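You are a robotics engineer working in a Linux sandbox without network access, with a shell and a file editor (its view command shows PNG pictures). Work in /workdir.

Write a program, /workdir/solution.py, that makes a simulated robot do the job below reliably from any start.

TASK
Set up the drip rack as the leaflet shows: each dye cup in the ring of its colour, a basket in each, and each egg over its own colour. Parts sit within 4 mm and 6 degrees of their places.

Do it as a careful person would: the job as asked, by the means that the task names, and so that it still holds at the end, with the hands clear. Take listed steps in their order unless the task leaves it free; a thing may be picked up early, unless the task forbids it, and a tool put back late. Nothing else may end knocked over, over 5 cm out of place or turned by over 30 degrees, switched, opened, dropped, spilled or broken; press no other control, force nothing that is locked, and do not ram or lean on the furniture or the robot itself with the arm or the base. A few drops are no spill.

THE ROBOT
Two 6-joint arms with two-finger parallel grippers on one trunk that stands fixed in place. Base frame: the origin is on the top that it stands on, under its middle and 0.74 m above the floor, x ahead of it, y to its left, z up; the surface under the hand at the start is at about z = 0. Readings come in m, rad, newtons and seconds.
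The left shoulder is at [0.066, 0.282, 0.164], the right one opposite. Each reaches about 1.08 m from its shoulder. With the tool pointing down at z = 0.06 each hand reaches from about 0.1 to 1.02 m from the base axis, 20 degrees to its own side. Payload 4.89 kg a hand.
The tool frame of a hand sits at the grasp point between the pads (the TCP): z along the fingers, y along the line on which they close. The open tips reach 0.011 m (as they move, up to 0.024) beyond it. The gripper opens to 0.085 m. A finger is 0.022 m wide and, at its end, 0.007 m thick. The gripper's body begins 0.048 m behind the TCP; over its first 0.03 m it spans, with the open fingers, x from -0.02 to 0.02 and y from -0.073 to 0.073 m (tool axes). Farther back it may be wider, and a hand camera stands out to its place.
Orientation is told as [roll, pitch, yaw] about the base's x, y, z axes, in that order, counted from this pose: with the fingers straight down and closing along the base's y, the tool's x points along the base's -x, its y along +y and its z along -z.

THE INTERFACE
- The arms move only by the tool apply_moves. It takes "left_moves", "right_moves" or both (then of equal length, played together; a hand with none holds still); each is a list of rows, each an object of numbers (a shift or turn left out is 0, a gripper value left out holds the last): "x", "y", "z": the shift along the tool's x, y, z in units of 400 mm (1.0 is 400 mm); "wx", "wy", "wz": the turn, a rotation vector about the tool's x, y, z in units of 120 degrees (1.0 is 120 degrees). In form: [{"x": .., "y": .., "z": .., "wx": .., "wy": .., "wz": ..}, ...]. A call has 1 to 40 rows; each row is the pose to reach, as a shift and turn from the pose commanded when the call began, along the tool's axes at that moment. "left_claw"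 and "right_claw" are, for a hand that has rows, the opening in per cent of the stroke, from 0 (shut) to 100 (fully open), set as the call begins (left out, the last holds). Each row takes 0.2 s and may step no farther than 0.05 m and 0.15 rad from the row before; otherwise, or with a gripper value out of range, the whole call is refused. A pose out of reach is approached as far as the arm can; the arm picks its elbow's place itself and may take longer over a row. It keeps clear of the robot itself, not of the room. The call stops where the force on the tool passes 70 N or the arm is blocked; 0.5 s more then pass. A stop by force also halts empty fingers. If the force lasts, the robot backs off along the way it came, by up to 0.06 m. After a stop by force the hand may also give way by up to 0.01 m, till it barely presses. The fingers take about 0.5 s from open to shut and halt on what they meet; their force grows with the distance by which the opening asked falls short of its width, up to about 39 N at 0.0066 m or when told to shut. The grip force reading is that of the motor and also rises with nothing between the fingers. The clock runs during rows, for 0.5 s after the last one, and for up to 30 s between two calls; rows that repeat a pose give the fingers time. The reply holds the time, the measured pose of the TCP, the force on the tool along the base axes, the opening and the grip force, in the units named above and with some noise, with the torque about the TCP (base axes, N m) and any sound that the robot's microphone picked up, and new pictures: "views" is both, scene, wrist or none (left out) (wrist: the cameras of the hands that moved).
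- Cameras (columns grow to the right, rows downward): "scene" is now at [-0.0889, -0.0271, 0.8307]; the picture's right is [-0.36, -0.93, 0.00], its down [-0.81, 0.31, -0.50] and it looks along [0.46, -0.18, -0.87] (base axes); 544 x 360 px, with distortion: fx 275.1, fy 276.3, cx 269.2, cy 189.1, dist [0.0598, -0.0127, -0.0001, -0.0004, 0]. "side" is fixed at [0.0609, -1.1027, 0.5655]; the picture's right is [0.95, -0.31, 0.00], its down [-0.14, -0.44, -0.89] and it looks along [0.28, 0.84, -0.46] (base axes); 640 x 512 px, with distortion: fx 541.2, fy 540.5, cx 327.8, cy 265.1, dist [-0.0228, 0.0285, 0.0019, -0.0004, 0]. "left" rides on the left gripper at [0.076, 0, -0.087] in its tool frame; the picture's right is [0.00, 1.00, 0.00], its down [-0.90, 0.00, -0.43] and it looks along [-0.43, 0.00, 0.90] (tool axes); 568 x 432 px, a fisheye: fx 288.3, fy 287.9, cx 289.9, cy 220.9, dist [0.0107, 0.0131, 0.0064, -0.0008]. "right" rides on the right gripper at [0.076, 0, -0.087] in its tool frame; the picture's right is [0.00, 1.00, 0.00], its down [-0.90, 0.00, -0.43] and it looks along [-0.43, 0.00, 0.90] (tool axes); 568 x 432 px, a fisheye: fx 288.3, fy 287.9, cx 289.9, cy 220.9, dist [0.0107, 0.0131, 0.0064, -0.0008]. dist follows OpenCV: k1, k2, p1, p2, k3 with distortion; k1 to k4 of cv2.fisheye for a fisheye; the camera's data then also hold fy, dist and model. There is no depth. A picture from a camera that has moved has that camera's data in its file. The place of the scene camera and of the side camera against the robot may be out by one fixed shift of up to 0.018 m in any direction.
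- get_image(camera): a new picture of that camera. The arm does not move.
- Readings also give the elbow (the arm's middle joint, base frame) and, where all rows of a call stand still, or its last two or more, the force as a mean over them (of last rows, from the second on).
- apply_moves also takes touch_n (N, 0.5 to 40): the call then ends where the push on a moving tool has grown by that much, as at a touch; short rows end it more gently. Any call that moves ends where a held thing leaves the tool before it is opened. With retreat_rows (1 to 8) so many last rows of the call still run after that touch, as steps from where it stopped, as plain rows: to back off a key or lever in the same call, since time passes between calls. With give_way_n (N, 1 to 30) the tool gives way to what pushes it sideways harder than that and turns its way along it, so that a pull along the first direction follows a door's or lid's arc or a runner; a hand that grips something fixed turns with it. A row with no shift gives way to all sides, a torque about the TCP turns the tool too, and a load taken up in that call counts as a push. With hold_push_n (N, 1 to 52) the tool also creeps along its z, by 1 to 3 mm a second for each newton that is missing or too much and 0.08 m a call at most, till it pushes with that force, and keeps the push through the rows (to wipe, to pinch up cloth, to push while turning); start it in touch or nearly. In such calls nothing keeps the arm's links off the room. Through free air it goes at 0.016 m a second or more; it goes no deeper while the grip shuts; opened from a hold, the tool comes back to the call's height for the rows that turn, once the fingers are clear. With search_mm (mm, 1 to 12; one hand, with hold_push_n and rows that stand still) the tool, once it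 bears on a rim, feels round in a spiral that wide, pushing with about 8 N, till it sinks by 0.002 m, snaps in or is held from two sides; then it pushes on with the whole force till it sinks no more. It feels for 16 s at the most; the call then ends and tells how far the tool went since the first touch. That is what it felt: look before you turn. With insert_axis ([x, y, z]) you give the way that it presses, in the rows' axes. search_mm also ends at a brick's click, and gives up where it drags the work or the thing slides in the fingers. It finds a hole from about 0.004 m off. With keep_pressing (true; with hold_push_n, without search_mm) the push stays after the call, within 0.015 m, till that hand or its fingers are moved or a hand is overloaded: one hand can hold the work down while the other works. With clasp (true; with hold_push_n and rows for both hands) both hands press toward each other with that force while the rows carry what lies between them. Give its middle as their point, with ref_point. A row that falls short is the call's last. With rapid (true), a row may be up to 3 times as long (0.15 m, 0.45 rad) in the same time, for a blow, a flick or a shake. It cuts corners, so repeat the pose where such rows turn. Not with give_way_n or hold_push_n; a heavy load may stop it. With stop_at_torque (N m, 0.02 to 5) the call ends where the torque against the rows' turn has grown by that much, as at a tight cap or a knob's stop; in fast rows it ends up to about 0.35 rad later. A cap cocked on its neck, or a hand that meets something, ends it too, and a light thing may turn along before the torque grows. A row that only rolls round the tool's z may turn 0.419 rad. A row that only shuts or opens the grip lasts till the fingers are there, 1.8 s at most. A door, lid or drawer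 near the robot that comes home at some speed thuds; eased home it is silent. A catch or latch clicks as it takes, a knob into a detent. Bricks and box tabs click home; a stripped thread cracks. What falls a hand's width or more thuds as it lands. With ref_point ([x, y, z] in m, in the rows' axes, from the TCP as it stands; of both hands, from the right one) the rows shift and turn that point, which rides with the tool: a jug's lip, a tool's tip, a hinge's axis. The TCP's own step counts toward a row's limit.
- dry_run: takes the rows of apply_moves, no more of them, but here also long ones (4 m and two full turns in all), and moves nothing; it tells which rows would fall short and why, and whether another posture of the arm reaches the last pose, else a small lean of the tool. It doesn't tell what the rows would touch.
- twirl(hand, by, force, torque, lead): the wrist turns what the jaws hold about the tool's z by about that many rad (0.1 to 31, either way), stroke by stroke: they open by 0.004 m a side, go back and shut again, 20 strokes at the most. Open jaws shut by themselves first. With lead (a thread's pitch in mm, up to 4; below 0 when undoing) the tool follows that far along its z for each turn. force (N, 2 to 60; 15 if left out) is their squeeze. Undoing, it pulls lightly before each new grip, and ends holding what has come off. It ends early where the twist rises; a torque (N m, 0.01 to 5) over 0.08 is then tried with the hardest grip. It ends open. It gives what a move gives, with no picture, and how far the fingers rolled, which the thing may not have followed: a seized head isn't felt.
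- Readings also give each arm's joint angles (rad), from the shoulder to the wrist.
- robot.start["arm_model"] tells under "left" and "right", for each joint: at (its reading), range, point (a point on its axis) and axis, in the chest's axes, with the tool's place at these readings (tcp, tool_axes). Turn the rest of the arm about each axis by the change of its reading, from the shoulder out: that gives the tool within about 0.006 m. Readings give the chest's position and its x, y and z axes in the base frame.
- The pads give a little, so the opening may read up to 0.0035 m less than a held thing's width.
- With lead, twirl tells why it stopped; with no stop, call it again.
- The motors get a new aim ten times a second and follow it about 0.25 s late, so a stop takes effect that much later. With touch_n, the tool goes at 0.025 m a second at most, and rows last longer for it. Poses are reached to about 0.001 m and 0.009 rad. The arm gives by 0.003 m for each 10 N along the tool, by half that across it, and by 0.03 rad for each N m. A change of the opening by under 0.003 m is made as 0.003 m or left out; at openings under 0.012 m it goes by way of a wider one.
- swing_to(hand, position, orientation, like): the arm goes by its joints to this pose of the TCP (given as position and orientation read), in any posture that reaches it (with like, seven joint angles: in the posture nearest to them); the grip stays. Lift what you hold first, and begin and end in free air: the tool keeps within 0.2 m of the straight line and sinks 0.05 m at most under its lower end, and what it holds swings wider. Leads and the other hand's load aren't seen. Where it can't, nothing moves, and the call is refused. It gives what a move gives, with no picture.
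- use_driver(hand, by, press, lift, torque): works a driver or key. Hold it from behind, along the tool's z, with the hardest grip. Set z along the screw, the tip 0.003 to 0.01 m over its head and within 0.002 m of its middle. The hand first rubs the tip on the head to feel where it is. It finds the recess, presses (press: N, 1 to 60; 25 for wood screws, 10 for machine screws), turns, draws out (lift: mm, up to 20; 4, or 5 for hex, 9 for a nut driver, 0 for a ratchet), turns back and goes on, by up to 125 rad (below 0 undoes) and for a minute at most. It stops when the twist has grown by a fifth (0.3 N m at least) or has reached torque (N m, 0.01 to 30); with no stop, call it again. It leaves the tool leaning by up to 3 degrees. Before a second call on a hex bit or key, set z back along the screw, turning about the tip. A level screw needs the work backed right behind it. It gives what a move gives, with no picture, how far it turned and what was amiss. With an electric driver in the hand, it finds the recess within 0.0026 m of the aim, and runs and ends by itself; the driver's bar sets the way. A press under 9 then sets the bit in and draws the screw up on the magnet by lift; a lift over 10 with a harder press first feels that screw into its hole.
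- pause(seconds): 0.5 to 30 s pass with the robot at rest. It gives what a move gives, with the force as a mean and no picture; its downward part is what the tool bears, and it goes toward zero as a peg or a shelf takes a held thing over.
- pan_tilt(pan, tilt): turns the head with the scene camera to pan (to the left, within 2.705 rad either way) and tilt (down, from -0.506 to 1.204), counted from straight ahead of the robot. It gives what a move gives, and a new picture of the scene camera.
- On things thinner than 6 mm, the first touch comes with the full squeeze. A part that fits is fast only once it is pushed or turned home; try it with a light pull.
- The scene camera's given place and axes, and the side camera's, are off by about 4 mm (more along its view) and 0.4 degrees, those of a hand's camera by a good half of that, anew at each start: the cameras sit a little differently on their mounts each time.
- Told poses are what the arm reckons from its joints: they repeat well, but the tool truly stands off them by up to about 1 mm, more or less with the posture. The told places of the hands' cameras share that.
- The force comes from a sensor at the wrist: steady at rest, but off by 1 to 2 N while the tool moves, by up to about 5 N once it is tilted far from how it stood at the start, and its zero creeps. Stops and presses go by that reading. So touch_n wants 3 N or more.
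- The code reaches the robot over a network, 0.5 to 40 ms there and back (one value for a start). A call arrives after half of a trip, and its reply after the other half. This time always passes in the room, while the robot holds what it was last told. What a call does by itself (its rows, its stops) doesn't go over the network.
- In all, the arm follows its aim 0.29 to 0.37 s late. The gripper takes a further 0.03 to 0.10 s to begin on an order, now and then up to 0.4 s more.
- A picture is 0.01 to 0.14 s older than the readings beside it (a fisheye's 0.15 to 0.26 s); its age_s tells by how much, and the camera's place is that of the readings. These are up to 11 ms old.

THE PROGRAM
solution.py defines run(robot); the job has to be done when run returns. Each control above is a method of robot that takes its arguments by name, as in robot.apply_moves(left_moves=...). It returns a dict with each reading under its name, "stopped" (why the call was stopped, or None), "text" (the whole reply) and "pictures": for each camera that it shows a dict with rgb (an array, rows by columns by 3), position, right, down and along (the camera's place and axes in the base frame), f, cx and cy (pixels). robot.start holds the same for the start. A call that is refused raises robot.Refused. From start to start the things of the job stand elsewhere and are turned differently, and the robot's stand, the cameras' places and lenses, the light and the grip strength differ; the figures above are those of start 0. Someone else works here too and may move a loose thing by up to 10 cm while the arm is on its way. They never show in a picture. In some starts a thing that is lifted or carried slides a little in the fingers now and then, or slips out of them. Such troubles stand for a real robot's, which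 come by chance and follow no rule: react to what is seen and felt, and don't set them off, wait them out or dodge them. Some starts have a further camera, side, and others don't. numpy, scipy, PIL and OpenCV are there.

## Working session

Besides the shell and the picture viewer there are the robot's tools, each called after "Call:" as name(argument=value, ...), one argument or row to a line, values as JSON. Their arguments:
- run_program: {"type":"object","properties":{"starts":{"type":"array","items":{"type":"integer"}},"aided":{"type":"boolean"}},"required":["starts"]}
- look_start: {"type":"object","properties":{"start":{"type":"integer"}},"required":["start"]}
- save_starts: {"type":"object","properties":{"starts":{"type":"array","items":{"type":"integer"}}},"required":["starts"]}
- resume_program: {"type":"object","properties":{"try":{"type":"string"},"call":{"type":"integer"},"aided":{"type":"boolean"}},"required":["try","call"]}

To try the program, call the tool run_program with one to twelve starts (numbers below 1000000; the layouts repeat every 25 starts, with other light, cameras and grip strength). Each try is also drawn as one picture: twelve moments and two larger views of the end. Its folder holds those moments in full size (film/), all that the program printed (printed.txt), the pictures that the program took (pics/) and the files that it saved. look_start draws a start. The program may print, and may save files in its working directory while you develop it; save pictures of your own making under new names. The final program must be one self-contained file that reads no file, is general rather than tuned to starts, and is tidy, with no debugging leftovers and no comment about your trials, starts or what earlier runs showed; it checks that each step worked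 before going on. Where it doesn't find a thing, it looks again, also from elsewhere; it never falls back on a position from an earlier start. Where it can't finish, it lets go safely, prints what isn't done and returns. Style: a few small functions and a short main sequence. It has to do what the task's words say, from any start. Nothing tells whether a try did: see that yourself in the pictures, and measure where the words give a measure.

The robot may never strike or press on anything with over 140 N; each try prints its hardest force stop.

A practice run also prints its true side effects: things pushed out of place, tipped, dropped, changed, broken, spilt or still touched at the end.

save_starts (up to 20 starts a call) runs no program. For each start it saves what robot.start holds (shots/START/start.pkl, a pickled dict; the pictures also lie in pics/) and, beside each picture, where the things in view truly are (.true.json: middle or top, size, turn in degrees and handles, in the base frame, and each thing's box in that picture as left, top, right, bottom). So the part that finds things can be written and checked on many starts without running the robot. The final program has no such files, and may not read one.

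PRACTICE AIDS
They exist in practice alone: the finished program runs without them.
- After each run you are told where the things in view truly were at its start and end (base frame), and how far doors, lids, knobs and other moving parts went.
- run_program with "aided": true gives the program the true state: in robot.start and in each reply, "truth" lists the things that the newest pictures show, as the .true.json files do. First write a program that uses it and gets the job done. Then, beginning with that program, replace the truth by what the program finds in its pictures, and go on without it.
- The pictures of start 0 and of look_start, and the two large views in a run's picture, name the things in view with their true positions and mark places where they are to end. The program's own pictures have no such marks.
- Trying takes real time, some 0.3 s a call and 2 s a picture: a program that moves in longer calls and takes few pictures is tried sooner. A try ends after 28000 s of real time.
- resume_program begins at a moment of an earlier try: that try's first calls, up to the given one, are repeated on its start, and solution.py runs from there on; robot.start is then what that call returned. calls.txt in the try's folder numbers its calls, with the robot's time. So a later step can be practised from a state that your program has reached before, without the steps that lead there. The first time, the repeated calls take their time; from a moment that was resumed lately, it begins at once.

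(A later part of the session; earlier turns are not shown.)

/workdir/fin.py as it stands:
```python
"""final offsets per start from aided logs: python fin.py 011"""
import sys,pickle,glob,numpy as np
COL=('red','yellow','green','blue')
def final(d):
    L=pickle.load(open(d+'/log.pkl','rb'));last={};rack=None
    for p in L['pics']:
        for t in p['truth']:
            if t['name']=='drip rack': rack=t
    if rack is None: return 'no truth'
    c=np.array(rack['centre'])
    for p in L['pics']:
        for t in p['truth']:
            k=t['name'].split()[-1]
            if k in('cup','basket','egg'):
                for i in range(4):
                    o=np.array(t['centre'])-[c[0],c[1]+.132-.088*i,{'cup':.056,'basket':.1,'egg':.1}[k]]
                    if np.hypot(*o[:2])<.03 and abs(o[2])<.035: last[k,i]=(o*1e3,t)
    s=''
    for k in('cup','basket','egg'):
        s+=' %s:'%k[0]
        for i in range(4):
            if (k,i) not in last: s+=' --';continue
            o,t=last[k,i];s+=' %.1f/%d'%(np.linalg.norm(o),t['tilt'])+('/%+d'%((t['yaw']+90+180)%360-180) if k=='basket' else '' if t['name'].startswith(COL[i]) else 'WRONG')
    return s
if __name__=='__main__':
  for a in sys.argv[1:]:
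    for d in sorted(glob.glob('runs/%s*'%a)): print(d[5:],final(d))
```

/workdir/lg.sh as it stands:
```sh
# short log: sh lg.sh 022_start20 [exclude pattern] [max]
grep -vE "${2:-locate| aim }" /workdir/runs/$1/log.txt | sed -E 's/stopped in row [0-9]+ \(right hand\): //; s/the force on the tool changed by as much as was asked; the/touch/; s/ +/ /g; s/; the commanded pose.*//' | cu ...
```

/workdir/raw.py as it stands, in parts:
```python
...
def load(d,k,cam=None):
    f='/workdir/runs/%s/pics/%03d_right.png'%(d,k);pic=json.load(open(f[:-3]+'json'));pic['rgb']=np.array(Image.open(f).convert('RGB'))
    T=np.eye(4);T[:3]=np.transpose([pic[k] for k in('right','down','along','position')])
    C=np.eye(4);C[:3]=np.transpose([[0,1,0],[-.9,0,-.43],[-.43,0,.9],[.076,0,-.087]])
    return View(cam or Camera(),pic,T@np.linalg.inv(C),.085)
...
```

Call:
run_program(
  starts=[10,708,702,717,718,719,720,721,722,723],
  aided=true,
)

```text
start 10: the program ran to its end; ended at 1489 s after 684 calls; force stops 0; side effects: none; picture: runs/025_start10/film.png
truly, at the start (base frame, m): red dye cup middle [0.411, -0.214, 0.038], turned -103.0 degrees; drip basket middle [0.156, -0.655, 0.026], turned 120.0 degrees; red egg middle [0.297, -0.287, 0.021], turned -135.0 degrees; yellow dye cup middle [0.247, -0.148, 0.038], turned -147.0 degrees; drip basket middle [0.176, -0.811, 0.026], turned 69.0 degrees; yellow egg middle [0.184, -0.53, 0.021], turned 138.0 degrees; green dye cup middle [0.178, -0.282, 0.038], turned -161.0 degrees; drip basket middle [0.359, -0.773, 0.026], turned -112.0 degrees; green egg middle [0.304, -0.655, 0.035], turned -94.0 degrees; blue dye cup middle [0.556, -0.228, 0.038], turned 1.0 degrees; drip basket middle [0.48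, -0.822, 0.026], turned 140.0 degrees; blue egg middle [0.22, -0.417, 0.021], turned -50.0 degrees; clear cover middle [0.412, -0.02, 0.054], turned -90.0 degrees; drip rack middle [0.417, -0.505, 0.025], turned -90.0 degrees; steel post middle [0.262, -0.055, 0.066], turned -90.0 degrees; leaflet middle [0.589, -0.526, 0.133], turned -89.0 degrees
truly, at the end (base frame, m): red dye cup middle [0.418, -0.374, 0.056], turned 77.0 degrees; drip basket middle [0.417, -0.461, 0.1], turned -94.0 degrees; red egg middle [0.417, -0.375, 0.1], turned 144.0 degrees; yellow dye cup middle [0.417, -0.461, 0.056], turned 123.0 degrees; drip basket middle [0.417, -0.375, 0.1], turned -93.0 degrees; yellow egg middle [0.417, -0.461, 0.1], turned -154.0 degrees; green dye cup middle [0.418, -0.55, 0.056], turned -161.0 degrees; drip basket middle [0.415, -0.636, 0.1], turned -89.0 degrees; green egg middle [0.418, -0.551, 0.1], turned -125.0 degrees; blue dye cup middle [0.415, -0.637, 0.056], turned 135.0 degrees; drip basket middle [0.418, -0.551, 0.1], turned -90.0 degrees; blue egg middle [0.415, -0.637, 0.1], turned -167.0 degrees; drip rack middle [0.417, -0.505, 0.025], turned -90.0 degrees; leaflet middle [0.589, -0.526, 0.133], turned -89.0 degrees; egg holder middle [0.31, -0.554, 0.007], turned -93.0 degrees; steel post middle [0.262, -0.055, 0.066], turned -90.0 degrees

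start 708: the program ran to its end; ended at 1395 s after 633 calls; force stops 0; side effects: none; picture: runs/025_start708/film.png
truly, at the start (base frame, m): red dye cup middle [0.21, -0.392, 0.038], turned 57.0 degrees; drip basket middle [0.176, -0.63, 0.026], turned -178.0 degrees; red egg middle [0.317, -0.809, 0.021], turned -9.0 degrees; yellow dye cup middle [0.6, -0.296, 0.038], turned 6.0 degrees; drip basket middle [0.133, -0.821, 0.026], turned -58.0 degrees; yellow egg middle [0.272, -0.503, 0.035], turned -90.0 degrees; green dye cup middle [0.213, -0.282, 0.038], turned 172.0 degrees; drip basket middle [0.454, -0.911, 0.026], turned 90.0 degrees; green egg middle [0.146, -0.537, 0.021], turned -62.0 degrees; blue dye cup middle [0.469, -0.308, 0.038], turned 147.0 degrees; drip basket middle [0.555, -0.918, 0.026], turned 160.0 degrees; blue egg middle [0.324, -0.432, 0.021], turned -163.0 degrees; clear cover middle [0.412, -0.12, 0.054], turned -90.0 degrees; steel post middle [0.262, -0.155, 0.066], turned -90.0 degrees; egg tray middle [0.435, 0.065, 0.021], turned -90.0 degrees; carrying knob middle [0.262, -0.07, 0.017], turned -90.0 degrees
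truly, at the end (base frame, m): red dye cup middle [0.418, -0.473, 0.056], turned -110.0 degrees; drip basket middle [0.419, -0.472, 0.1], turned -89.0 degrees; red egg middle [0.419, -0.472, 0.1], turned -124.0 degrees; yellow dye cup middle [0.416, -0.56, 0.056], turned 4.0 degrees; drip basket middle [0.417, -0.649, 0.1], turned -91.0 degrees; yellow egg middle [0.417, -0.56, 0.1], turned 58.0 degrees; green dye cup middle [0.418, -0.649, 0.056], turned 7.0 degrees; drip basket middle [0.416, -0.56, 0.1], turned -91.0 degrees; green egg middle [0.417, -0.649, 0.1], turned -129.0 degrees; blue dye cup middle [0.416, -0.736, 0.056], turned 42.0 degrees; drip basket middle [0.416, -0.735, 0.1], turned -88.0 degrees; blue egg middle [0.416, -0.735, 0.1], turned -149.0 degrees; drip rack middle [0.417, -0.605, 0.025], turned -90.0 degrees; leaflet middle [0.591, -0.613, 0.133], turned -88.0 degrees; egg holder middle [0.272, -0.605, 0.007], turned -90.0 degrees; steel post middle [0.262, -0.155, 0.066], turned -90.0 degrees

start 702: the program ran to its end; ended at 1378 s after 670 calls; force stops 0; side effects: none; picture: runs/025_start702/film.png
truly, at the start (base frame, m): red dye cup middle [0.355, 0.219, 0.038], turned 108.0 degrees; drip basket middle [0.148, -0.284, 0.026], turned 11.0 degrees; red egg middle [0.3, -0.297, 0.021], turned 113.0 degrees; yellow dye cup middle [0.31, 0.116, 0.038], turned -84.0 degrees; drip basket middle [0.261, -0.419, 0.026], turned -100.0 degrees; yellow egg middle [0.145, 0.094, 0.021], turned 145.0 degrees; green dye cup middle [0.461, 0.172, 0.038], turned 34.0 degrees; drip basket middle [0.382, -0.407, 0.026], turned -82.0 degrees; green egg middle [0.169, -0.028, 0.021], turned 45.0 degrees; blue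 dye cup middle [0.638, 0.182, 0.038], turned -33.0 degrees; drip basket middle [0.584, -0.426, 0.026], turned -126.0 degrees; blue egg middle [0.185, -0.165, 0.021], turned -38.0 degrees; leaflet middle [0.595, -0.111, 0.133], turned -88.0 degrees; clear cover middle [0.412, 0.38, 0.054], turned -90.0 degrees; drip rack middle [0.417, -0.105, 0.025], turned -90.0 degrees; egg tray middle [0.435, 0.565, 0.021], turned -90.0 degrees
truly, at the end (base frame, m): red dye cup middle [0.417, 0.027, 0.056], turned 137.0 degrees; drip basket middle [0.417, -0.149, 0.1], turned -90.0 degrees; red egg middle [0.418, 0.027, 0.1], turned -176.0 degrees; yellow dye cup middle [0.418, -0.061, 0.056], turned 145.0 degrees; drip basket middle [0.418, -0.239, 0.1], turned -92.0 degrees; yellow egg middle [0.419, -0.06, 0.1], turned 123.0 degrees; green dye cup middle [0.418, -0.149, 0.056], turned -131.0 degrees; drip basket middle [0.419, -0.06, 0.1], turned -90.0 degrees; green egg middle [0.417, -0.149, 0.1], turned -169.0 degrees; blue dye cup middle [0.418, -0.238, 0.056], turned -3.0 degrees; drip basket middle [0.418, 0.027, 0.1], turned -91.0 degrees; blue egg middle [0.418, -0.239, 0.1], turned 159.0 degrees; drip rack middle [0.417, -0.105, 0.025], turned -90.0 degrees; leaflet middle [0.595, -0.111, 0.133], turned -88.0 degrees; egg holder middle [0.272, -0.105, 0.007], turned -90.0 degrees; steel post middle [0.262, 0.345, 0.066], turned -90.0 degrees

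start 717: the program ran to its end; ended at 1261 s after 595 calls; force stops 0; side effects: none; picture: runs/025_start717/film.png
truly, at the start (base frame, m): red dye cup middle [0.362, 0.214, 0.038], turned 37.0 degrees; drip basket middle [0.187, -0.233, 0.026], turned 120.0 degrees; red egg middle [0.304, -0.155, 0.035], turned -97.0 degrees; yellow dye cup middle [0.167, 0.262, 0.038], turned 7.0 degrees; drip basket middle [0.202, -0.354, 0.026], turned -5.0 degrees; yellow egg middle [0.169, -0.033, 0.021], turned 4.0 degrees; green dye cup middle [0.242, 0.156, 0.038], turned -97.0 degrees; drip basket middle [0.354, -0.41, 0.026], turned -43.0 degrees; green egg middle [0.132, 0.089, 0.021], turned 129.0 degrees; blue dye cup middle [0.539, 0.109, 0.038], turned -89.0 degrees; drip basket middle [0.477, -0.452, 0.026], turned 136.0 degrees; blue egg middle [0.155, -0.129, 0.021], turned 26.0 degrees; clear cover middle [0.412, 0.38, 0.054], turned -90.0 degrees; steel post middle [0.262, 0.345, 0.066], turned -90.0 degrees; leaflet middle [0.601, -0.167, 0.133], turned -91.0 degrees; carrying knob middle [0.262, 0.43, 0.017], turned -90.0 degrees
truly, at the end (base frame, m): red dye cup middle [0.418, 0.027, 0.056], turned -54.0 degrees; drip basket middle [0.419, -0.149, 0.1], turned -90.0 degrees; red egg middle [0.419, 0.028, 0.1], turned -54.0 degrees; yellow dye cup middle [0.417, -0.06, 0.056], turned 37.0 degrees; drip basket middle [0.417, -0.06, 0.1], turned -89.0 degrees; yellow egg middle [0.417, -0.06, 0.1], turned -11.0 degrees; green dye cup middle [0.418, -0.148, 0.056], turned -112.0 degrees; drip basket middle [0.419, 0.028, 0.1], turned -88.0 degrees; green egg middle [0.419, -0.149, 0.1], turned 176.0 degrees; blue dye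 cup middle [0.418, -0.237, 0.056], turned 150.0 degrees; drip basket middle [0.417, -0.237, 0.1], turned -91.0 degrees; blue egg middle [0.417, -0.237, 0.1], turned 168.0 degrees; drip rack middle [0.417, -0.105, 0.025], turned -90.0 degrees; egg holder middle [0.309, -0.122, 0.007], turned -97.0 degrees; leaflet middle [0.601, -0.167, 0.133], turned -91.0 degrees; steel post middle [0.262, 0.345, 0.066], turned -90.0 degrees

start 718: the program ran to its end; ended at 1302 s after 582 calls; force stops 8, the hardest at 70 N; side effects: none; picture: runs/025_start718/film.png
truly, at the start (base frame, m): red dye cup middle [0.421, -0.219, 0.038], turned 118.0 degrees; drip basket middle [0.367, -0.884, 0.026], turned 73.0 degrees; red egg middle [0.136, -0.604, 0.021], turned -105.0 degrees; yellow dye cup middle [0.298, -0.267, 0.038], turned 33.0 degrees; drip basket middle [0.136, -0.814, 0.026], turned 164.0 degrees; yellow egg middle [0.201, -0.46, 0.021], turned 116.0 degrees; green dye cup middle [0.163, -0.258, 0.038], turned 50.0 degrees; drip basket middle [0.175, -0.707, 0.026], turned 173.0 degrees; green egg middle [0.358, -0.771, 0.021], turned -89.0 degrees; blue dye cup middle [0.555, -0.163, 0.038], turned 136.0 degrees; drip basket middle [0.539, -0.764, 0.026], turned -106.0 degrees; blue egg middle [0.308, -0.467, 0.035], turned -97.0 degrees; clear cover middle [0.412, -0.02, 0.054], turned -90.0 degrees; purple felt pen middle [0.197, -1.054, 0.018], turned 90.0 degrees; green pen holder middle [0.34, -1.055, 0.042], turned -90.0 degrees; pen rest middle [0.197, -1.049, 0.009], turned 90.0 degrees
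truly, at the end (base frame, m): red dye cup middle [0.417, -0.373, 0.056], turned 87.0 degrees; drip basket middle [0.367, -0.884, 0.026], turned 73.0 degrees; red egg middle [0.136, -0.604, 0.021], turned -105.0 degrees; yellow dye cup middle [0.417, -0.46, 0.056], turned -102.0 degrees; drip basket middle [0.136, -0.814, 0.026], turned 164.0 degrees; yellow egg middle [0.201, -0.46, 0.021], turned 116.0 degrees; green dye cup middle [0.417, -0.548, 0.056], turned 140.0 degrees; drip basket middle [0.175, -0.707, 0.026], turned 173.0 degrees; green egg middle [0.358, -0.771, 0.021], turned -89.0 degrees; blue dye cup middle [0.682, -0.212, 0.03], turned -144.0 degrees; drip basket middle [0.539, -0.764, 0.026], turned -106.0 degrees; blue egg middle [0.308, -0.467, 0.035], turned -97.0 degrees; leaflet middle [0.634, -0.478, 0.133], turned -90.0 degrees; clear cover middle [0.412, -0.02, 0.054], turned -90.0 degrees; drip rack middle [0.417, -0.505, 0.025], turned -90.0 degrees
Not done: the cup of the blue ring is not in the rack.
Not done: the basket of the red ring is not in the rack.
Not done: the basket of the yellow ring is not in the rack.
Not done: the basket of the green ring is not in the rack.
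Not done: the basket of the blue ring is not in the rack.
Not done: the egg of the red ring is not in the rack.
Not done: the egg of the yellow ring is not in the rack.
Not done: the egg of the green ring is not in the rack.
Not done: the egg of the blue ring is not in the rack.

start 719: the program ran to its end; ended at 1223 s after 529 calls; force stops 0; side effects: none; picture: runs/025_start719/film.png
truly, at the start (base frame, m): red dye cup middle [0.238, 0.135, 0.038], turned 40.0 degrees; drip basket middle [0.149, -0.158, 0.026], turned -99.0 degrees; red egg middle [0.163, -0.287, 0.021], turned -126.0 degrees; yellow dye cup middle [0.124, 0.244, 0.038], turned 118.0 degrees; drip basket middle [0.383, -0.41, 0.026], turned 61.0 degrees; yellow egg middle [0.428, 0.194, 0.021], turned 129.0 degrees; green dye cup middle [0.264, 0.254, 0.038], turned -55.0 degrees; drip basket middle [0.274, -0.355, 0.026], turned -2.0 degrees; green egg middle [0.169, -0.037, 0.021], turned -76.0 degrees; blue dye cup middle [0.543, 0.198, 0.038], turned -115.0 degrees; drip basket middle [0.522, -0.403, 0.026], turned 138.0 degrees; blue egg middle [0.304, -0.086, 0.035], turned -98.0 degrees; leaflet middle [0.604, -0.104, 0.133], turned -91.0 degrees; steel post middle [0.262, 0.345, 0.066], turned -90.0 degrees; wooden block middle [0.262, 0.345, 0.017], turned -90.0 degrees; clear cover middle [0.412, 0.38, 0.054], turned -90.0 degrees
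truly, at the end (base frame, m): red dye cup middle [0.417, 0.027, 0.056], turned 130.0 degrees; drip basket middle [0.419, -0.236, 0.1], turned -92.0 degrees; red egg middle [0.418, 0.027, 0.1], turned -155.0 degrees; yellow dye cup middle [0.418, -0.06, 0.056], turned -92.0 degrees; drip basket middle [0.417, -0.149, 0.1], turned -89.0 degrees; yellow egg middle [0.417, -0.061, 0.1], turned 153.0 degrees; green dye cup middle [0.417, -0.148, 0.056], turned 4.0 degrees; drip basket middle [0.417, -0.061, 0.1], turned -91.0 degrees; green egg middle [0.417, -0.149, 0.1], turned -178.0 degrees; blue dye cup middle [0.418, -0.237, 0.056], turned -5.0 degrees; drip basket middle [0.418, 0.027, 0.1], turned -90.0 degrees; blue egg middle [0.419, -0.236, 0.1], turned 113.0 degrees; drip rack middle [0.417, -0.105, 0.025], turned -90.0 degrees; egg holder middle [0.299, -0.119, 0.007], turned -98.0 degrees; leaflet middle [0.604, -0.104, 0.133], turned -91.0 degrees; steel post middle [0.262, 0.345, 0.066], turned -90.0 degrees

start 720: the program ran to its end; ended at 1171 s after 522 calls; force stops 0; side effects: none; picture: runs/025_start720/film.png
truly, at the start (base frame, m): red dye cup middle [0.352, -0.049, 0.038], turned -100.0 degrees; drip basket middle [0.213, -0.476, 0.026], turned -106.0 degrees; red egg middle [0.161, -0.236, 0.021], turned -107.0 degrees; yellow dye cup middle [0.256, 0.055, 0.038], turned -2.0 degrees; drip basket middle [0.116, -0.601, 0.026], turned 88.0 degrees; yellow egg middle [0.253, -0.029, 0.021], turned 23.0 degrees; green dye cup middle [0.186, -0.35, 0.038], turned 29.0 degrees; drip basket middle [0.292, -0.62, 0.026], turned 168.0 degrees; green egg middle [0.312, -0.408, 0.035], turned -93.0 degrees; blue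 dye cup middle [0.575, 0.068, 0.038], turned -27.0 degrees; drip basket middle [0.559, -0.557, 0.026], turned 115.0 degrees; blue egg middle [0.131, -0.044, 0.021], turned 94.0 degrees; leaflet middle [0.597, -0.247, 0.133], turned -94.0 degrees; drip rack middle [0.417, -0.305, 0.025], turned -90.0 degrees; clear cover middle [0.412, 0.18, 0.054], turned -90.0 degrees; egg holder middle [0.317, -0.306, 0.007], turned -93.0 degrees
truly, at the end (base frame, m): red dye cup middle [0.418, -0.172, 0.056], turned -25.0 degrees; drip basket middle [0.419, -0.172, 0.1], turned -88.0 degrees; red egg middle [0.419, -0.172, 0.1], turned 145.0 degrees; yellow dye cup middle [0.418, -0.26, 0.056], turned 87.0 degrees; drip basket middle [0.418, -0.26, 0.1], turned -89.0 degrees; yellow egg middle [0.418, -0.26, 0.1], turned 153.0 degrees; green dye cup middle [0.418, -0.348, 0.056], turned 59.0 degrees; drip basket middle [0.417, -0.435, 0.1], turned -90.0 degrees; green egg middle [0.418, -0.347, 0.1], turned 11.0 degrees; blue dye cup middle [0.418, -0.436, 0.056], turned 3.0 degrees; drip basket middle [0.418, -0.347, 0.1], turned -90.0 degrees; blue egg middle [0.417, -0.435, 0.1], turned -137.0 degrees; drip rack middle [0.417, -0.305, 0.025], turned -90.0 degrees; egg holder middle [0.317, -0.306, 0.007], turned -93.0 degrees; leaflet middle [0.597, -0.247, 0.133], turned -94.0 degrees; steel post middle [0.262, 0.145, 0.066], turned -90.0 degrees

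start 721: the program ran to its end; ended at 1122 s after 514 calls; force stops 0; side effects: none; picture: runs/025_start721/film.png
truly, at the start (base frame, m): red dye cup middle [0.397, 0.138, 0.038], turned -89.0 degrees; drip basket middle [0.054, -0.27, 0.026], turned -78.0 degrees; red egg middle [0.209, -0.242, 0.021], turned 105.0 degrees; yellow dye cup middle [0.16, 0.103, 0.038], turned 98.0 degrees; drip basket middle [0.253, -0.481, 0.026], turned -37.0 degrees; yellow egg middle [0.268, 0.108, 0.021], turned -84.0 degrees; green dye cup middle [0.194, -0.143, 0.038], turned -155.0 degrees; drip basket middle [0.261, -0.356, 0.026], turned -29.0 degrees; green egg middle [0.303, -0.255, 0.035], turned -92.0 degrees; blue dye cup middle [0.553, 0.179, 0.038], turned 117.0 degrees; drip basket middle [0.543, -0.466, 0.026], turned -3.0 degrees; blue egg middle [0.177, 0.009, 0.021], turned 27.0 degrees; leaflet middle [0.594, -0.15, 0.133], turned -91.0 degrees; clear cover middle [0.412, 0.33, 0.054], turned -90.0 degrees; drip rack middle [0.417, -0.155, 0.025], turned -90.0 degrees; egg tray middle [0.435, 0.515, 0.021], turned -90.0 degrees
truly, at the end (base frame, m): red dye cup middle [0.418, -0.023, 0.056], turned -29.0 degrees; drip basket middle [0.417, -0.2, 0.1], turned -88.0 degrees; red egg middle [0.418, -0.024, 0.1], turned -163.0 degrees; yellow dye cup middle [0.418, -0.111, 0.056], turned 97.0 degrees; drip basket middle [0.418, -0.024, 0.1], turned -91.0 degrees; yellow egg middle [0.419, -0.11, 0.1], turned -169.0 degrees; green dye cup middle [0.417, -0.199, 0.056], turned 71.0 degrees; drip basket middle [0.418, -0.11, 0.1], turned -90.0 degrees; green egg middle [0.417, -0.2, 0.1], turned -2.0 degrees; blue dye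 cup middle [0.417, -0.288, 0.056], turned 162.0 degrees; drip basket middle [0.417, -0.287, 0.1], turned -90.0 degrees; blue egg middle [0.417, -0.287, 0.1], turned 160.0 degrees; drip rack middle [0.417, -0.155, 0.025], turned -90.0 degrees; egg holder middle [0.307, -0.153, 0.007], turned -92.0 degrees; leaflet middle [0.594, -0.15, 0.133], turned -91.0 degrees; steel post middle [0.262, 0.295, 0.066], turned -90.0 degrees

start 722: the program ran to its end; ended at 1202 s after 582 calls; force stops 0; side effects: none; picture: runs/025_start722/film.png
truly, at the start (base frame, m): red dye cup middle [0.347, 0.165, 0.038], turned -88.0 degrees; drip basket middle [0.175, -0.229, 0.026], turned -11.0 degrees; red egg middle [0.125, -0.134, 0.021], turned -93.0 degrees; yellow dye cup middle [0.228, 0.232, 0.038], turned -125.0 degrees; drip basket middle [0.359, -0.482, 0.026], turned -158.0 degrees; yellow egg middle [0.193, -0.067, 0.021], turned 177.0 degrees; green dye cup middle [0.216, 0.102, 0.038], turned -95.0 degrees; drip basket middle [0.325, -0.362, 0.026], turned 92.0 degrees; green egg middle [0.185, -0.328, 0.021], turned -43.0 degrees; blue dye cup middle [0.518, 0.235, 0.038], turned -149.0 degrees; drip basket middle [0.501, -0.411, 0.026], turned -64.0 degrees; blue egg middle [0.2, 0.013, 0.021], turned -179.0 degrees; leaflet middle [0.59, -0.101, 0.133], turned -93.0 degrees; clear cover middle [0.412, 0.38, 0.054], turned -90.0 degrees; steel post middle [0.262, 0.345, 0.066], turned -90.0 degrees; drip rack middle [0.417, -0.105, 0.025], turned -90.0 degrees
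truly, at the end (base frame, m): red dye cup middle [0.418, 0.027, 0.056], turned -148.0 degrees; drip basket middle [0.419, -0.149, 0.1], turned -88.0 degrees; red egg middle [0.418, 0.027, 0.1], turned 175.0 degrees; yellow dye cup middle [0.418, -0.06, 0.056], turned -20.0 degrees; drip basket middle [0.419, -0.237, 0.1], turned -90.0 degrees; yellow egg middle [0.418, -0.061, 0.1], turned -132.0 degrees; green dye cup middle [0.418, -0.149, 0.056], turned 115.0 degrees; drip basket middle [0.418, 0.027, 0.1], turned -89.0 degrees; green egg middle [0.419, -0.149, 0.1], turned -168.0 degrees; blue dye cup middle [0.418, -0.237, 0.056], turned 75.0 degrees; drip basket middle [0.418, -0.061, 0.1], turned -89.0 degrees; blue egg middle [0.419, -0.237, 0.1], turned 147.0 degrees; drip rack middle [0.417, -0.105, 0.025], turned -90.0 degrees; leaflet middle [0.59, -0.101, 0.133], turned -93.0 degrees; egg holder middle [0.272, -0.105, 0.007], turned -90.0 degrees; steel post middle [0.262, 0.345, 0.066], turned -90.0 degrees

start 723: the program ran to its end; ended at 607 s after 298 calls; force stops 0; side effects: none; picture: runs/025_start723/film.png
truly, at the start (base frame, m): red dye cup middle [0.379, -0.412, 0.038], turned -22.0 degrees; drip basket middle [0.255, -0.911, 0.026], turned -70.0 degrees; red egg middle [0.139, -0.606, 0.021], turned -85.0 degrees; yellow dye cup middle [0.268, -0.34, 0.038], turned 55.0 degrees; drip basket middle [0.311, -1.018, 0.026], turned -85.0 degrees; yellow egg middle [0.142, -0.729, 0.021], turned -172.0 degrees; green dye cup middle [0.206, -0.449, 0.038], turned 86.0 degrees; drip basket middle [0.424, -0.97, 0.026], turned 82.0 degrees; green egg middle [0.159, -0.99, 0.021], turned -168.0 degrees;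 blue dye cup middle [0.535, -0.407, 0.038], turned 115.0 degrees; drip basket middle [0.544, -1.02, 0.026], turned 76.0 degrees; blue egg middle [0.144, -0.868, 0.021], turned 80.0 degrees; clear cover middle [0.412, -0.22, 0.054], turned -90.0 degrees; egg tray middle [0.435, -0.035, 0.021], turned -90.0 degrees; green pen holder middle [0.34, -1.255, 0.042], turned -90.0 degrees; egg tray middle [0.277, -0.035, 0.021], turned -90.0 degrees
truly, at the end (base frame, m): red dye cup middle [0.379, -0.412, 0.038], turned -22.0 degrees; drip basket middle [0.255, -0.911, 0.026], turned -70.0 degrees; red egg middle [0.139, -0.606, 0.021], turned -85.0 degrees; yellow dye cup middle [0.268, -0.34, 0.038], turned 55.0 degrees; drip basket middle [0.311, -1.018, 0.026], turned -85.0 degrees; yellow egg middle [0.142, -0.729, 0.021], turned -172.0 degrees; green dye cup middle [0.206, -0.449, 0.038], turned 86.0 degrees; drip basket middle [0.424, -0.97, 0.026], turned 82.0 degrees; green egg middle [0.159, -0.99, 0.021], turned -168.0 degrees; blue dye cup middle [0.535, -0.407, 0.038], turned 115.0 degrees; drip basket middle [0.544, -1.02, 0.026], turned 76.0 degrees; blue egg middle [0.144, -0.868, 0.021], turned 80.0 degrees; steel post middle [0.262, -0.255, 0.066], turned -90.0 degrees; clear cover middle [0.412, -0.22, 0.054], turned -90.0 degrees; wooden block middle [0.262, -0.255, 0.017], turned -90.0 degrees; carrying knob middle [0.262, -0.17, 0.017], turned -90.0 degrees
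Not done: the cup of the red ring is not in the rack.
Not done: the cup of the yellow ring is not in the rack.
Not done: the cup of the green ring is not in the rack.
Not done: the cup of the blue ring is not in the rack.
Not done: the basket of the red ring is not in the rack.
Not done: the basket of the yellow ring is not in the rack.
Not done: the basket of the green ring is not in the rack.
Not done: the basket of the blue ring is not in the rack.
Not done: the egg of the red ring is not in the rack.
Not done: the egg of the yellow ring is not in the rack.
Not done: the egg of the green ring is not in the rack.
Not done: the egg of the blue ring is not in the rack.
```

```bash
cd /workdir && python fin.py 025; W=200 sh lg.sh 025_start723 "locate| aim " 16; echo; W=200 sh lg.sh 025_start718 "locate| aim |load|seen" 70
```

```text
025_start10  c: 1.4/0 0.0/0 1.4/0 2.0/0 b: 2.0/0/-3 0.0/0/-4 2.2/0/+0 2.2/0/+1 e: 2.0/2 0.0/1 2.2/1 2.0/4
025_start702  c: 0.0/0 1.0/0 1.0/0 1.4/0 b: 1.0/0/-1 2.2/0/+0 0.0/0/+0 2.2/0/-2 e: 1.0/1 2.2/1 0.0/1 2.2/1
025_start708  c: 1.0/0 1.4/0 1.0/0 1.4/0 b: 2.2/0/+1 1.4/0/-1 0.0/0/-1 2.2/0/+2 e: 2.2/2 1.0/3 0.0/3 2.2/2
025_start717  c: 1.0/0 1.0/0 1.4/0 1.0/0 b: 2.2/0/+2 1.0/0/+1 2.0/0/+0 0.0/0/-1 e: 2.2/1 1.0/2 2.0/1 0.0/2
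025_start718  c: 0.0/0 1.0/0 1.0/0 -- b: -- -- -- -- e: -- -- -- --
025_start719  c: 0.0/0 1.4/0 1.0/0 1.0/0 b: 1.0/0/+0 0.0/0/-1 0.0/0/+1 2.2/0/-2 e: 1.0/2 0.0/1 0.0/3 2.2/0
025_start720  c: 1.4/0 1.4/0 1.4/0 1.4/0 b: 2.2/0/+2 1.4/0/+1 2.2/0/+0 2.0/0/+0 e: 2.2/1 1.4/2 2.2/1 2.0/3
025_start721  c: 1.0/0 1.0/0 0.0/0 1.0/0 b: 1.4/0/-1 1.4/0/+0 1.0/0/+2 0.0/0/+0 e: 1.4/2 2.2/1 1.0/2 0.0/0
025_start722  c: 1.0/0 1.4/0 1.0/0 1.0/0 b: 1.0/0/+1 1.0/0/+1 2.0/0/+2 2.0/0/+0 e: 1.0/1 1.0/2 2.0/3 2.0/1
025_start723  c: -- -- -- -- b: -- -- -- -- e: -- -- -- --
 #3 t5 STOP stopped (left hand): the arm was blocked (forearm on something outside); the commanded pos [ 0.367 -1.018 0.268] [-0.2, 0.2, -0.2]
 #3 LEANT the left forearm leant on something, up to 142 N [ 0.367 -1.018 0.268]
 #3 LEANT stopped (left hand): the arm was blocked (forearm on something outside)
 #4 t6 STOP stopped (left hand): the arm was blocked (forearm on something outside); the commanded pos [ 0.367 -1.018 0.267] [0.5, 0.1, 0.0]
 #4 LEANT the left forearm leant on something, up to 51 N [ 0.367 -1.018 0.267]
 #4 LEANT stopped (left hand): the arm was blocked (forearm on something outside)
 #5 LEANT the left forearm leant on something, up to 26 N [ 0.538 -0.381 0.364]
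 #5 NOTRAVEL something is in the way [0.46 0.2 0.33]
 #6 LEANT the left forearm leant on something, up to 17 N [0.461 0.025 0.331]
 #6 NOTRAVEL something is in the way [0.46 0.02 0.33]
 #7 LEANT the left forearm leant on something, up to 14 N [ 0.46 -0.15 0.33]
 #7 NOTRAVEL something is in the way [ 0.46 -0.15 0.33]
 #8 LEANT the left forearm leant on something, up to 18 N [ 0.46 -0.325 0.331]
 #8 NOTRAVEL something is in the way [ 0.46 -0.32 0.33]
 #9 LEANT the left forearm leant on something, up to 22 N [ 0.46 -0.5 0.33]
 #9 NOTRAVEL something is in the way [ 0.46 -0.5 0.33]

#43 survey 226s rack 0.92: rc0.76 yc0.75 gc0.69 bc0.71 re0.87 ye0.83 ge0.87 be0.96 wb0.87 wb0.86 wb0.85 wb0.84
#43 t87 plan blue cup at [ 0.554 -0.162 0.038] -> blue cost 0.0 grip (0.017, 0, 0) lean 0
 #47 grip blue cup m0.71 err [-0.9 1.1 -0.5] tilt 0.0/0 
 #59 t133 STOP touch [ 0.416 -0.635 0.12 ] [0.9, -0.4, 1.4]
 #59 MISHAP something is in the way
#97 survey 155s rack 0.92: rc0.75 yc0.82 gc0.68 bc0.72 re0.82 ye0.82 ge0.89 be0.95 wb0.87 wb0.86 wb0.85 wb0.85
#97 t207 plan red cup at [ 0.421 -0.218 0.038] -> red cost 0.0 grip (0.017, 0, 0) lean 0
 #101 grip red cup m0.75 err [-0. 1.5 -0.5] tilt 0.0/0 
#125 t275 plan blue cup at [ 0.554 -0.163 0.037] -> blue cost 0.3 grip (0.017, 15, 0) lean 15
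 #130 grip blue cup m0.72 err [-0.4 0.7 -0.5] tilt 0.0/0 
 #134 t295 STOP the held thing left the tool
 #134 MISHAP something is in the way
#168 survey 147s rack 0.92: yc0.81 gc0.69 bc0.69 re0.85 ye0.79 ge0.85 be0.93 wb0.87 wb0.87 wb0.85 wb0.84
#168 t353 plan yellow cup at [ 0.297 -0.267 0.038] -> yellow cost 1.1 grip (0.017, 0, 0) lean 0
 #172 grip yellow cup m0.81 err [-1.3 0.6 -0.5] tilt 0.0/0 
#195 t422 plan green cup at [ 0.163 -0.258 0.038] -> green cost 3.1 grip (0.017, 30, 0) lean 30
 #200 grip green cup m0.69 err [-0.2 0.7 -0.5] tilt 0.0/0 
#225 t495 plan blue cup at [ 0.626 -0.239 0.031] -> blue STAGE [ 0.34 -0.23 0.03] left cost 53.3 grip (0.017, -120, 0) lean 35
 #241 t540 MOVED leaflet [0.588, -0.469, 0.133] [0.616, -0.472, 0.133] 0
 #241 MISHAP the blue cup has gone
 #262 t573 MOVED leaflet [0.616, -0.472, 0.133] [0.595, -0.469, 0.133] 0
#283 survey 135s rack 0.92: bc0.71 re0.83 ye0.79 ge0.85 be0.96 wb0.90 wb0.88 wb0.86 wb0.86
#283 t608 plan blue cup at [ 0.631 -0.232 0.031] -> blue STAGE [ 0.19 -0.2 0.03] left cost 47.2 grip (0.017, -120, 0) lean 38
 #297 t654 MOVED leaflet [0.595, -0.469, 0.133] [0.619, -0.475, 0.133] 0
 #297 MISHAP the blue cup has gone
 #318 t688 MOVED leaflet [0.619, -0.475, 0.133] [0.609, -0.471, 0.133] 0
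#339 survey 136s rack 0.92: bc0.71 re0.83 ye0.80 ge0.87 be0.94 wb0.86 wb0.85 wb0.84 wb0.84
#339 t723 plan blue cup at [ 0.68 -0.21 0.03] -> blue STAGE [ 0.28 -0.2 0.03] right cost 61.2 grip (0.017, -105, 0) lean 25
 #341 t748 STOP the force on the tool passed its limit at 70 N (the readin [ 0.674 -0.238 0.205] [-2.7, 1.6, 2.4]
 #341 NOTRAVEL something is in the way [ 0.7 -0.24 0.18]
 #341 MISHAP something is in the way
 #350 t762 MOVED leaflet [0.609, -0.471, 0.133] [0.622, -0.471, 0.133] 0
#373 survey 128s rack 0.92: bc0.69 re0.83 ye0.77 ge0.88 be0.93 wb0.87 wb0.87 wb0.86 wb0.84
#373 t801 plan blue cup at [ 0.68 -0.21 0.03] -> blue STAGE [ 0.25 -0.23 0.03] right cost 62.7 grip (0.017, -120, 0) lean 38
 #375 t826 STOP the force on the tool passed its limit at 70 N (the readin [ 0.679 -0.236 0.202] [-3.6, 2.8, 3.1]
 #375 NOTRAVEL something is in the way [ 0.7 -0.24 0.18]
 #375 MISHAP something is in the way
 #386 t844 MOVED leaflet [0.622, -0.471, 0.133] [0.627, -0.474, 0.133] 0
#407 survey 66s rack 0.92: bc0.78 re0.86 ye0.81 ge0.85 be0.95 wb0.88 wb0.86 wb0.86 wb0.85
#407 t880 plan blue cup at [ 0.68 -0.21 0.03] -> blue STAGE [ 0.25 -0.81 0.03] right cost 66.5 grip (0.017, 120, 0) lean 38
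 #408 t900 STOP the force on the tool passed its limit at 70 N (the readin [ 0.679 -0.236 0.203] [-3.2, 3.1, 2.9]
 #408 NOTRAVEL something is in the way [ 0.7 -0.24 0.18]
 #408 MISHAP something is in the way
 #420 t924 MOVED leaflet [0.627, -0.474, 0.133] [0.632, -0.477, 0.133] 0
#441 survey 77s rack 0.92: bc0.71 re0.82 ye0.83 ge0.89 be0.94 wb0.87 wb0.86 wb0.86 wb0.86
#441 t959 plan blue cup at [ 0.68 -0.21 0.03] -> blue STAGE [ 0.25 -0.78 0.03] right cost 67.8 grip (0.017, -105, 0) lean 25
 #443 t983 STOP the force on the tool passed its limit at 70 N (the readin [ 0.674 -0.24 0.204] [-2.5, 2.8, 2.5]
 #443 NOTRAVEL something is in the way [ 0.7 -0.24 0.18]
 #443 MISHAP something is in the way
#475 survey 66s rack 0.92: bc0.72 re0.83 ye0.76 ge0.86 be0.94 wb0.87 wb0.86 wb0.85 wb0.83
#475 t1036 plan blue cup at [ 0.68 -0.211 0.03 ] -> blue STAGE [ 0.25 -0.23 0.03] right cost 71.0 grip (0.017, -120, 0) lean 38
 #477 t1062 STOP the force on the tool passed its limit at 70 N (the readin [ 0.68 -0.236 0.2 ] [-3.4, 2.9, 3.5]
 #477 NOTRAVEL something is in the way [ 0.7 -0.24 0.18]
 #477 MISHAP something is in the way
#509 survey 69s rack 0.92: bc0.79 re0.85 ye0.79 ge0.85 be0.95 wb0.88 wb0.88 wb0.87 wb0.87
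#509 t1117 plan blue cup at [ 0.68 -0.21 0.03] -> blue STAGE [ 0.25 -0.81 0.03] right cost 70.6 grip (0.017, -120, 0) lean 35
 #511 t1142 STOP the force on the tool passed its limit at 70 N (the readin [ 0.669 -0.234 0.208] [-0.5, 1.3, 0.2]
 #511 NOTRAVEL something is in the way [ 0.7 -0.24 0.18]
 #511 MISHAP something is in the way
#543 survey 115s rack 0.92: bc0.72 re0.83 ye0.80 ge0.87 be0.94 wb0.88 wb0.87 wb0.87 wb0.87
#543 t1196 plan blue cup at [ 0.68 -0.211 0.03 ] -> blue STAGE [ 0.25 -0.23 0.03] right cost 73.8 grip (0.017, 120, 0) lean 35
 #544 t1216 STOP the force on the tool passed its limit at 70 N (the readin [ 0.668 -0.238 0.206] [-0.7, 1.4, 0.5]
 #544 NOTRAVEL something is in the way [ 0.7 -0.24 0.18]
 #544 MISHAP something is in the way
#577 survey 176s rack 0.92: bc0.72 re0.84 ye0.77 ge0.88 be0.93 wb0.89 wb0.87 wb0.86 wb0.84
#577 t1275 plan blue cup at [ 0.68 -0.21 0.03] -> blue STAGE [ 0.25 -0.81 0.03] right cost 73.4 grip (0.017, -105, 0) lean 25
 #579 t1298 STOP the force on the tool passed its limit at 70 N (the readin [ 0.675 -0.239 0.203] [-3.5, 3.6, 3.5]
 #579 NOTRAVEL something is in the way [ 0.7 -0.24 0.18]
 #579 MISHAP something is in the way
END calls 582 t 1302 rss 296 MB cpu 256 s
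```

```bash
cd /workdir; head -5 runs/025_start723/calls.txt | cut -c1-420; python - <<'E'
import pickle,numpy as np
from prog import *
for i in range(25):
    s=pickle.load(open('shots/%d/start.pkl'%i,'rb'))
    print(i,np.round(s['left_position'],2),np.round(np.delete(s['left_joint angles'],2),2),np.round(s['left_elbow'],2),'|',np.round(s['right_position'],2),np.round(np.delete(s['right_joint angles'],2),2))
E
```

```text
1 1.4 s swing_to
2 2.8 s swing_to
3 4.9 s swing_to
4 5.8 s swing_to
5 10.4 s apply_moves
0 [0.67 0.31 0.3 ] [-0.05  0.26  1.39  1.65  1.57 -0.04] [0.17 0.42 0.57] | [ 0.51 -0.23  0.32] [ 0.12 -0.04  1.69  1.65  1.57  0.13]
1 [0.6  0.26 0.35] [0.06 0.13 1.42 1.55 1.57 0.06] [0.11 0.41 0.59] | [ 0.54 -0.15  0.33] [0.27 0.11 1.51 1.62 1.57 0.27]
2 [0.49 0.46 0.25] [-0.41 -0.16  1.96  1.81  1.57 -0.41] [0.   0.39 0.58] | [ 0.56 -0.05  0.35] [0.42 0.27 1.26 1.53 1.57 0.42]
3 [0.56 0.07 0.31] [0.4  0.25 1.4  1.64 1.57 0.39] [0.15 0.37 0.58] | [ 0.43 -0.85  0.34] [-1.1   0.13  1.44  1.57  1.57 -1.1 ]
4 [0.55 0.12 0.33] [0.32 0.16 1.44 1.59 1.57 0.32] [0.12 0.39 0.58] | [ 0.48 -0.8   0.32] [-0.98  0.13  1.51  1.64  1.57 -0.98]
5 [0.52 0.34 0.31] [-0.13 -0.1   1.75  1.65  1.57 -0.12] [0.02 0.41 0.59] | [ 0.54 -0.16  0.25] [0.24 0.1  1.71 1.81 1.57 0.24]
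6 [0.54 0.15 0.34] [0.27 0.11 1.47 1.58 1.57 0.27] [0.1  0.4  0.59] | [ 0.41 -0.82  0.27] [-1.1   0.06  1.7   1.76  1.57 -1.1 ]
7 [0.55 0.09 0.36] [0.37 0.21 1.31 1.52 1.57 0.37] [0.14 0.38 0.58] | [ 0.45 -0.83  0.3 ] [-1.05  0.14  1.55  1.69  1.57 -1.05]
8 [ 0.38 -0.06  0.3 ] [0.74 0.18 1.51 1.68 1.57 0.74] [0.11 0.37 0.58] | [ 0.36 -0.92  0.3 ] [ 2.34 -1.4   0.72 -0.68  1.57  2.34]
9 [0.64 0.48 0.34] [-0.34  0.17  1.39  1.56  1.57 -0.34] [0.13 0.44 0.58] | [ 0.6  -0.09  0.27] [0.34 0.32 1.38 1.7  1.57 0.34]
10 [ 0.39 -0.02  0.35] [0.68 0.09 1.47 1.56 1.57 0.68] [0.08 0.39 0.59] | [ 0.38 -0.41  0.3 ] [-0.4  -0.48  2.05  1.57  1.57 -0.4 ]
11 [0.49 0.5  0.26] [-0.5  -0.16  1.94  1.78  1.57 -0.5 ] [0.   0.38 0.58] | [ 0.56 -0.05  0.32] [0.42 0.27 1.33 1.6  1.57 0.42]
12 [0.48 0.44 0.29] [-0.36 -0.22  1.91  1.69  1.57 -0.36] [-0.02  0.38  0.58] | [0.39 0.02 0.33] [0.69 0.1  1.51 1.61 1.57 0.69]
13 [ 0.47 -0.09  0.33] [0.7  0.35 1.19 1.54 1.57 0.7 ] [0.17 0.32 0.56] | [ 0.24 -0.64  0.3 ] [ 2.76 -1.58  1.8   0.21  1.57  2.76]
14 [0.49 0.28 0.26] [ 0.02 -0.13  1.9   1.77  1.57  0.02] [0.01 0.41 0.58] | [ 0.54 -0.15  0.34] [0.27 0.1  1.48 1.59 1.57 0.27]
15 [0.45 0.47 0.26] [-0.47 -0.28  2.05  1.76  1.57 -0.47] [-0.04  0.36  0.57] | [ 0.47 -0.04  0.36] [0.5  0.13 1.4  1.53 1.57 0.5 ]
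16 [0.59 0.47 0.3 ] [-0.34  0.06  1.62  1.68  1.57 -0.34] [0.08 0.42 0.59] | [ 0.47 -0.01  0.26] [0.55 0.2  1.56 1.76 1.57 0.55]
17 [0.56 0.44 0.25] [-0.3   0.01  1.81  1.82  1.57 -0.3 ] [0.07 0.41 0.59] | [ 0.47 -0.04  0.3 ] [0.51 0.14 1.55 1.69 1.57 0.51]
18 [ 0.56 -0.01  0.31] [0.5  0.37 1.23 1.6  1.57 0.5 ] [0.19 0.34 0.56] | [ 0.21 -0.92  0.34] [-1.54  0.02  1.56  1.58  1.57 -1.54]
19 [0.47 0.55 0.33] [-0.62 -0.2   1.78  1.59  1.57 -0.62] [-0.    0.37  0.58] | [ 0.47 -0.02  0.35] [0.53 0.16 1.4  1.56 1.57 0.53]
20 [0.56 0.04 0.35] [0.43 0.29 1.23 1.51 1.57 0.43] [0.17 0.36 0.57] | [ 0.47 -0.44  0.28] [-0.38 -0.25  1.96  1.71  1.57 -0.38]
21 [0.6  0.28 0.35] [0.   0.12 1.44 1.56 1.57 0.  ] [0.11 0.41 0.59] | [ 0.54 -0.15  0.29] [0.26 0.1  1.6  1.71 1.57 0.26]
22 [0.54 0.51 0.3 ] [-0.47 -0.05  1.75  1.7   1.57 -0.47] [0.04 0.4  0.59] | [ 0.56 -0.05  0.34] [0.43 0.28 1.27 1.55 1.57 0.43]
23 [ 0.38 -0.06  0.35] [0.75 0.17 1.38 1.56 1.57 0.75] [0.11 0.36 0.58] | [ 0.35 -0.84  0.33] [-1.24  0.    1.61  1.61  1.57 -1.24]
24 [0.55 0.4  0.29] [-0.24 -0.04  1.76  1.72  1.57 -0.24] [0.04 0.41 0.59] | [ 0.47 -0.01  0.3 ] [0.55 0.18 1.49 1.68 1.57 0.55]
```

View /workdir/runs/025_start723/film.png

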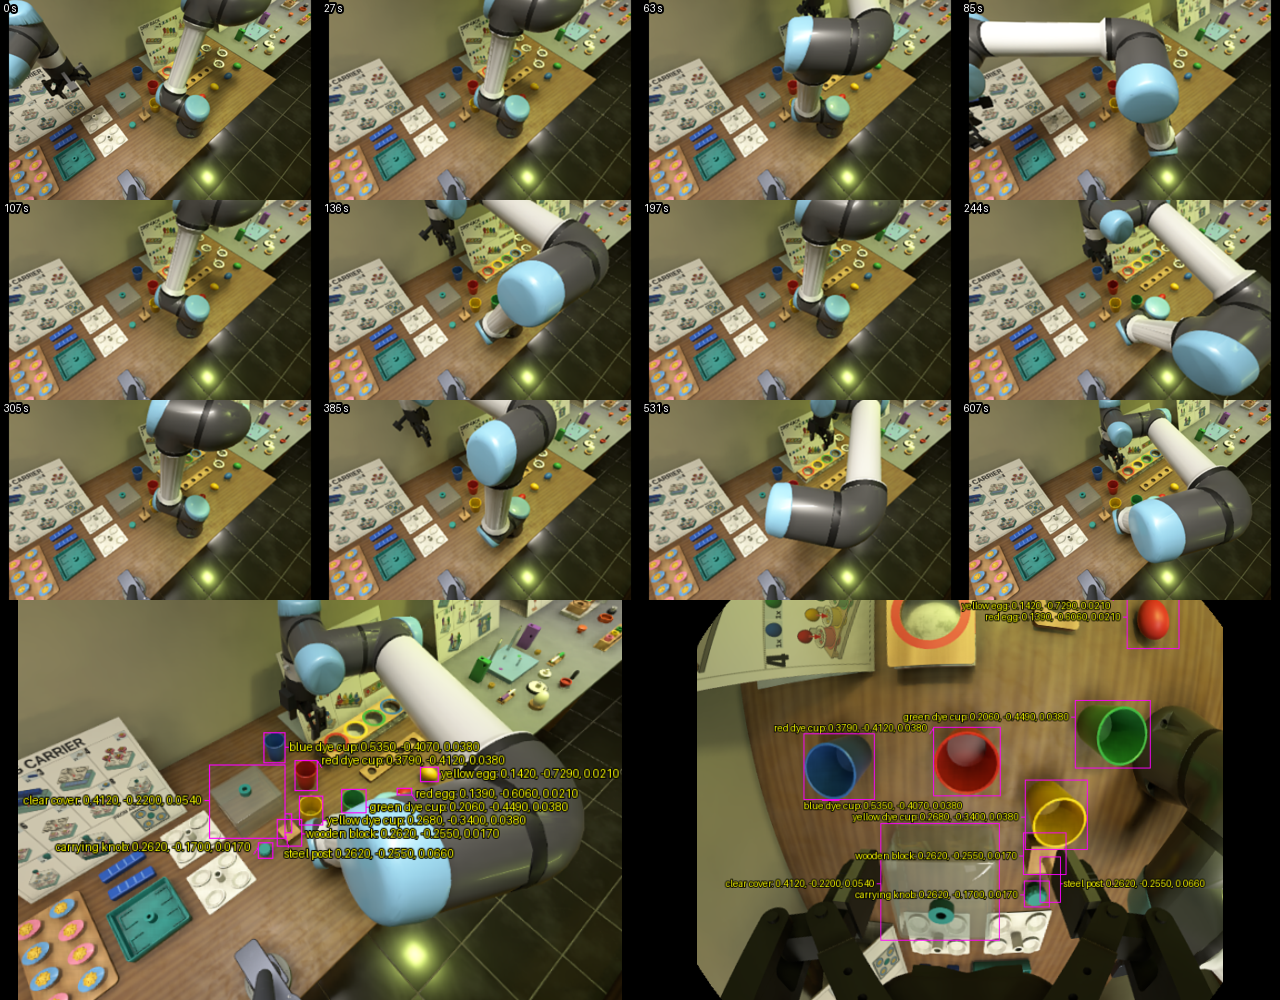

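Call:
save_starts(
  starts=[723,718,748,773,798,823,848,873,733,758,783,738,763,788,743,768,735,760,728,753],
)

```text
shots/723: start.pkl, pics/000_scene.true.json, pics/000_right.true.json, pics/000_left.true.json, pics/000_side.true.json
shots/718: start.pkl, pics/000_scene.true.json, pics/000_right.true.json, pics/000_left.true.json, pics/000_side.true.json
shots/748: start.pkl, pics/000_scene.true.json, pics/000_right.true.json, pics/000_left.true.json, pics/000_side.true.json
shots/773: start.pkl, pics/000_scene.true.json, pics/000_right.true.json, pics/000_left.true.json, pics/000_side.true.json
shots/798: start.pkl, pics/000_scene.true.json, pics/000_right.true.json, pics/000_left.true.json, pics/000_side.true.json
shots/823: start.pkl, pics/000_scene.true.json, pics/000_right.true.json, pics/000_left.true.json, pics/000_side.true.json
shots/848: start.pkl, pics/000_scene.true.json, pics/000_right.true.json, pics/000_left.true.json, pics/000_side.true.json
shots/873: start.pkl, pics/000_scene.true.json, pics/000_right.true.json, pics/000_left.true.json, pics/000_side.true.json
shots/733: start.pkl, pics/000_scene.true.json, pics/000_right.true.json, pics/000_left.true.json, pics/000_side.true.json
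shots/758: start.pkl, pics/000_scene.true.json, pics/000_right.true.json, pics/000_left.true.json, pics/000_side.true.json
shots/783: start.pkl, pics/000_scene.true.json, pics/000_right.true.json, pics/000_left.true.json, pics/000_side.true.json
shots/738: start.pkl, pics/000_scene.true.json, pics/000_right.true.json, pics/000_left.true.json, pics/000_side.true.json
shots/763: start.pkl, pics/000_scene.true.json, pics/000_right.true.json, pics/000_left.true.json, pics/000_side.true.json
shots/788: start.pkl, pics/000_scene.true.json, pics/000_right.true.json, pics/000_left.true.json, pics/000_side.true.json
shots/743: start.pkl, pics/000_scene.true.json, pics/000_right.true.json, pics/000_left.true.json, pics/000_side.true.json
shots/768: start.pkl, pics/000_scene.true.json, pics/000_right.true.json, pics/000_left.true.json, pics/000_side.true.json
shots/735: start.pkl, pics/000_scene.true.json, pics/000_right.true.json, pics/000_left.true.json, pics/000_side.true.json
shots/760: start.pkl, pics/000_scene.true.json, pics/000_right.true.json, pics/000_left.true.json, pics/000_side.true.json
shots/728: start.pkl, pics/000_scene.true.json, pics/000_right.true.json, pics/000_left.true.json, pics/000_side.true.json
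shots/753: start.pkl, pics/000_scene.true.json, pics/000_right.true.json, pics/000_left.true.json, pics/000_side.true.json
```

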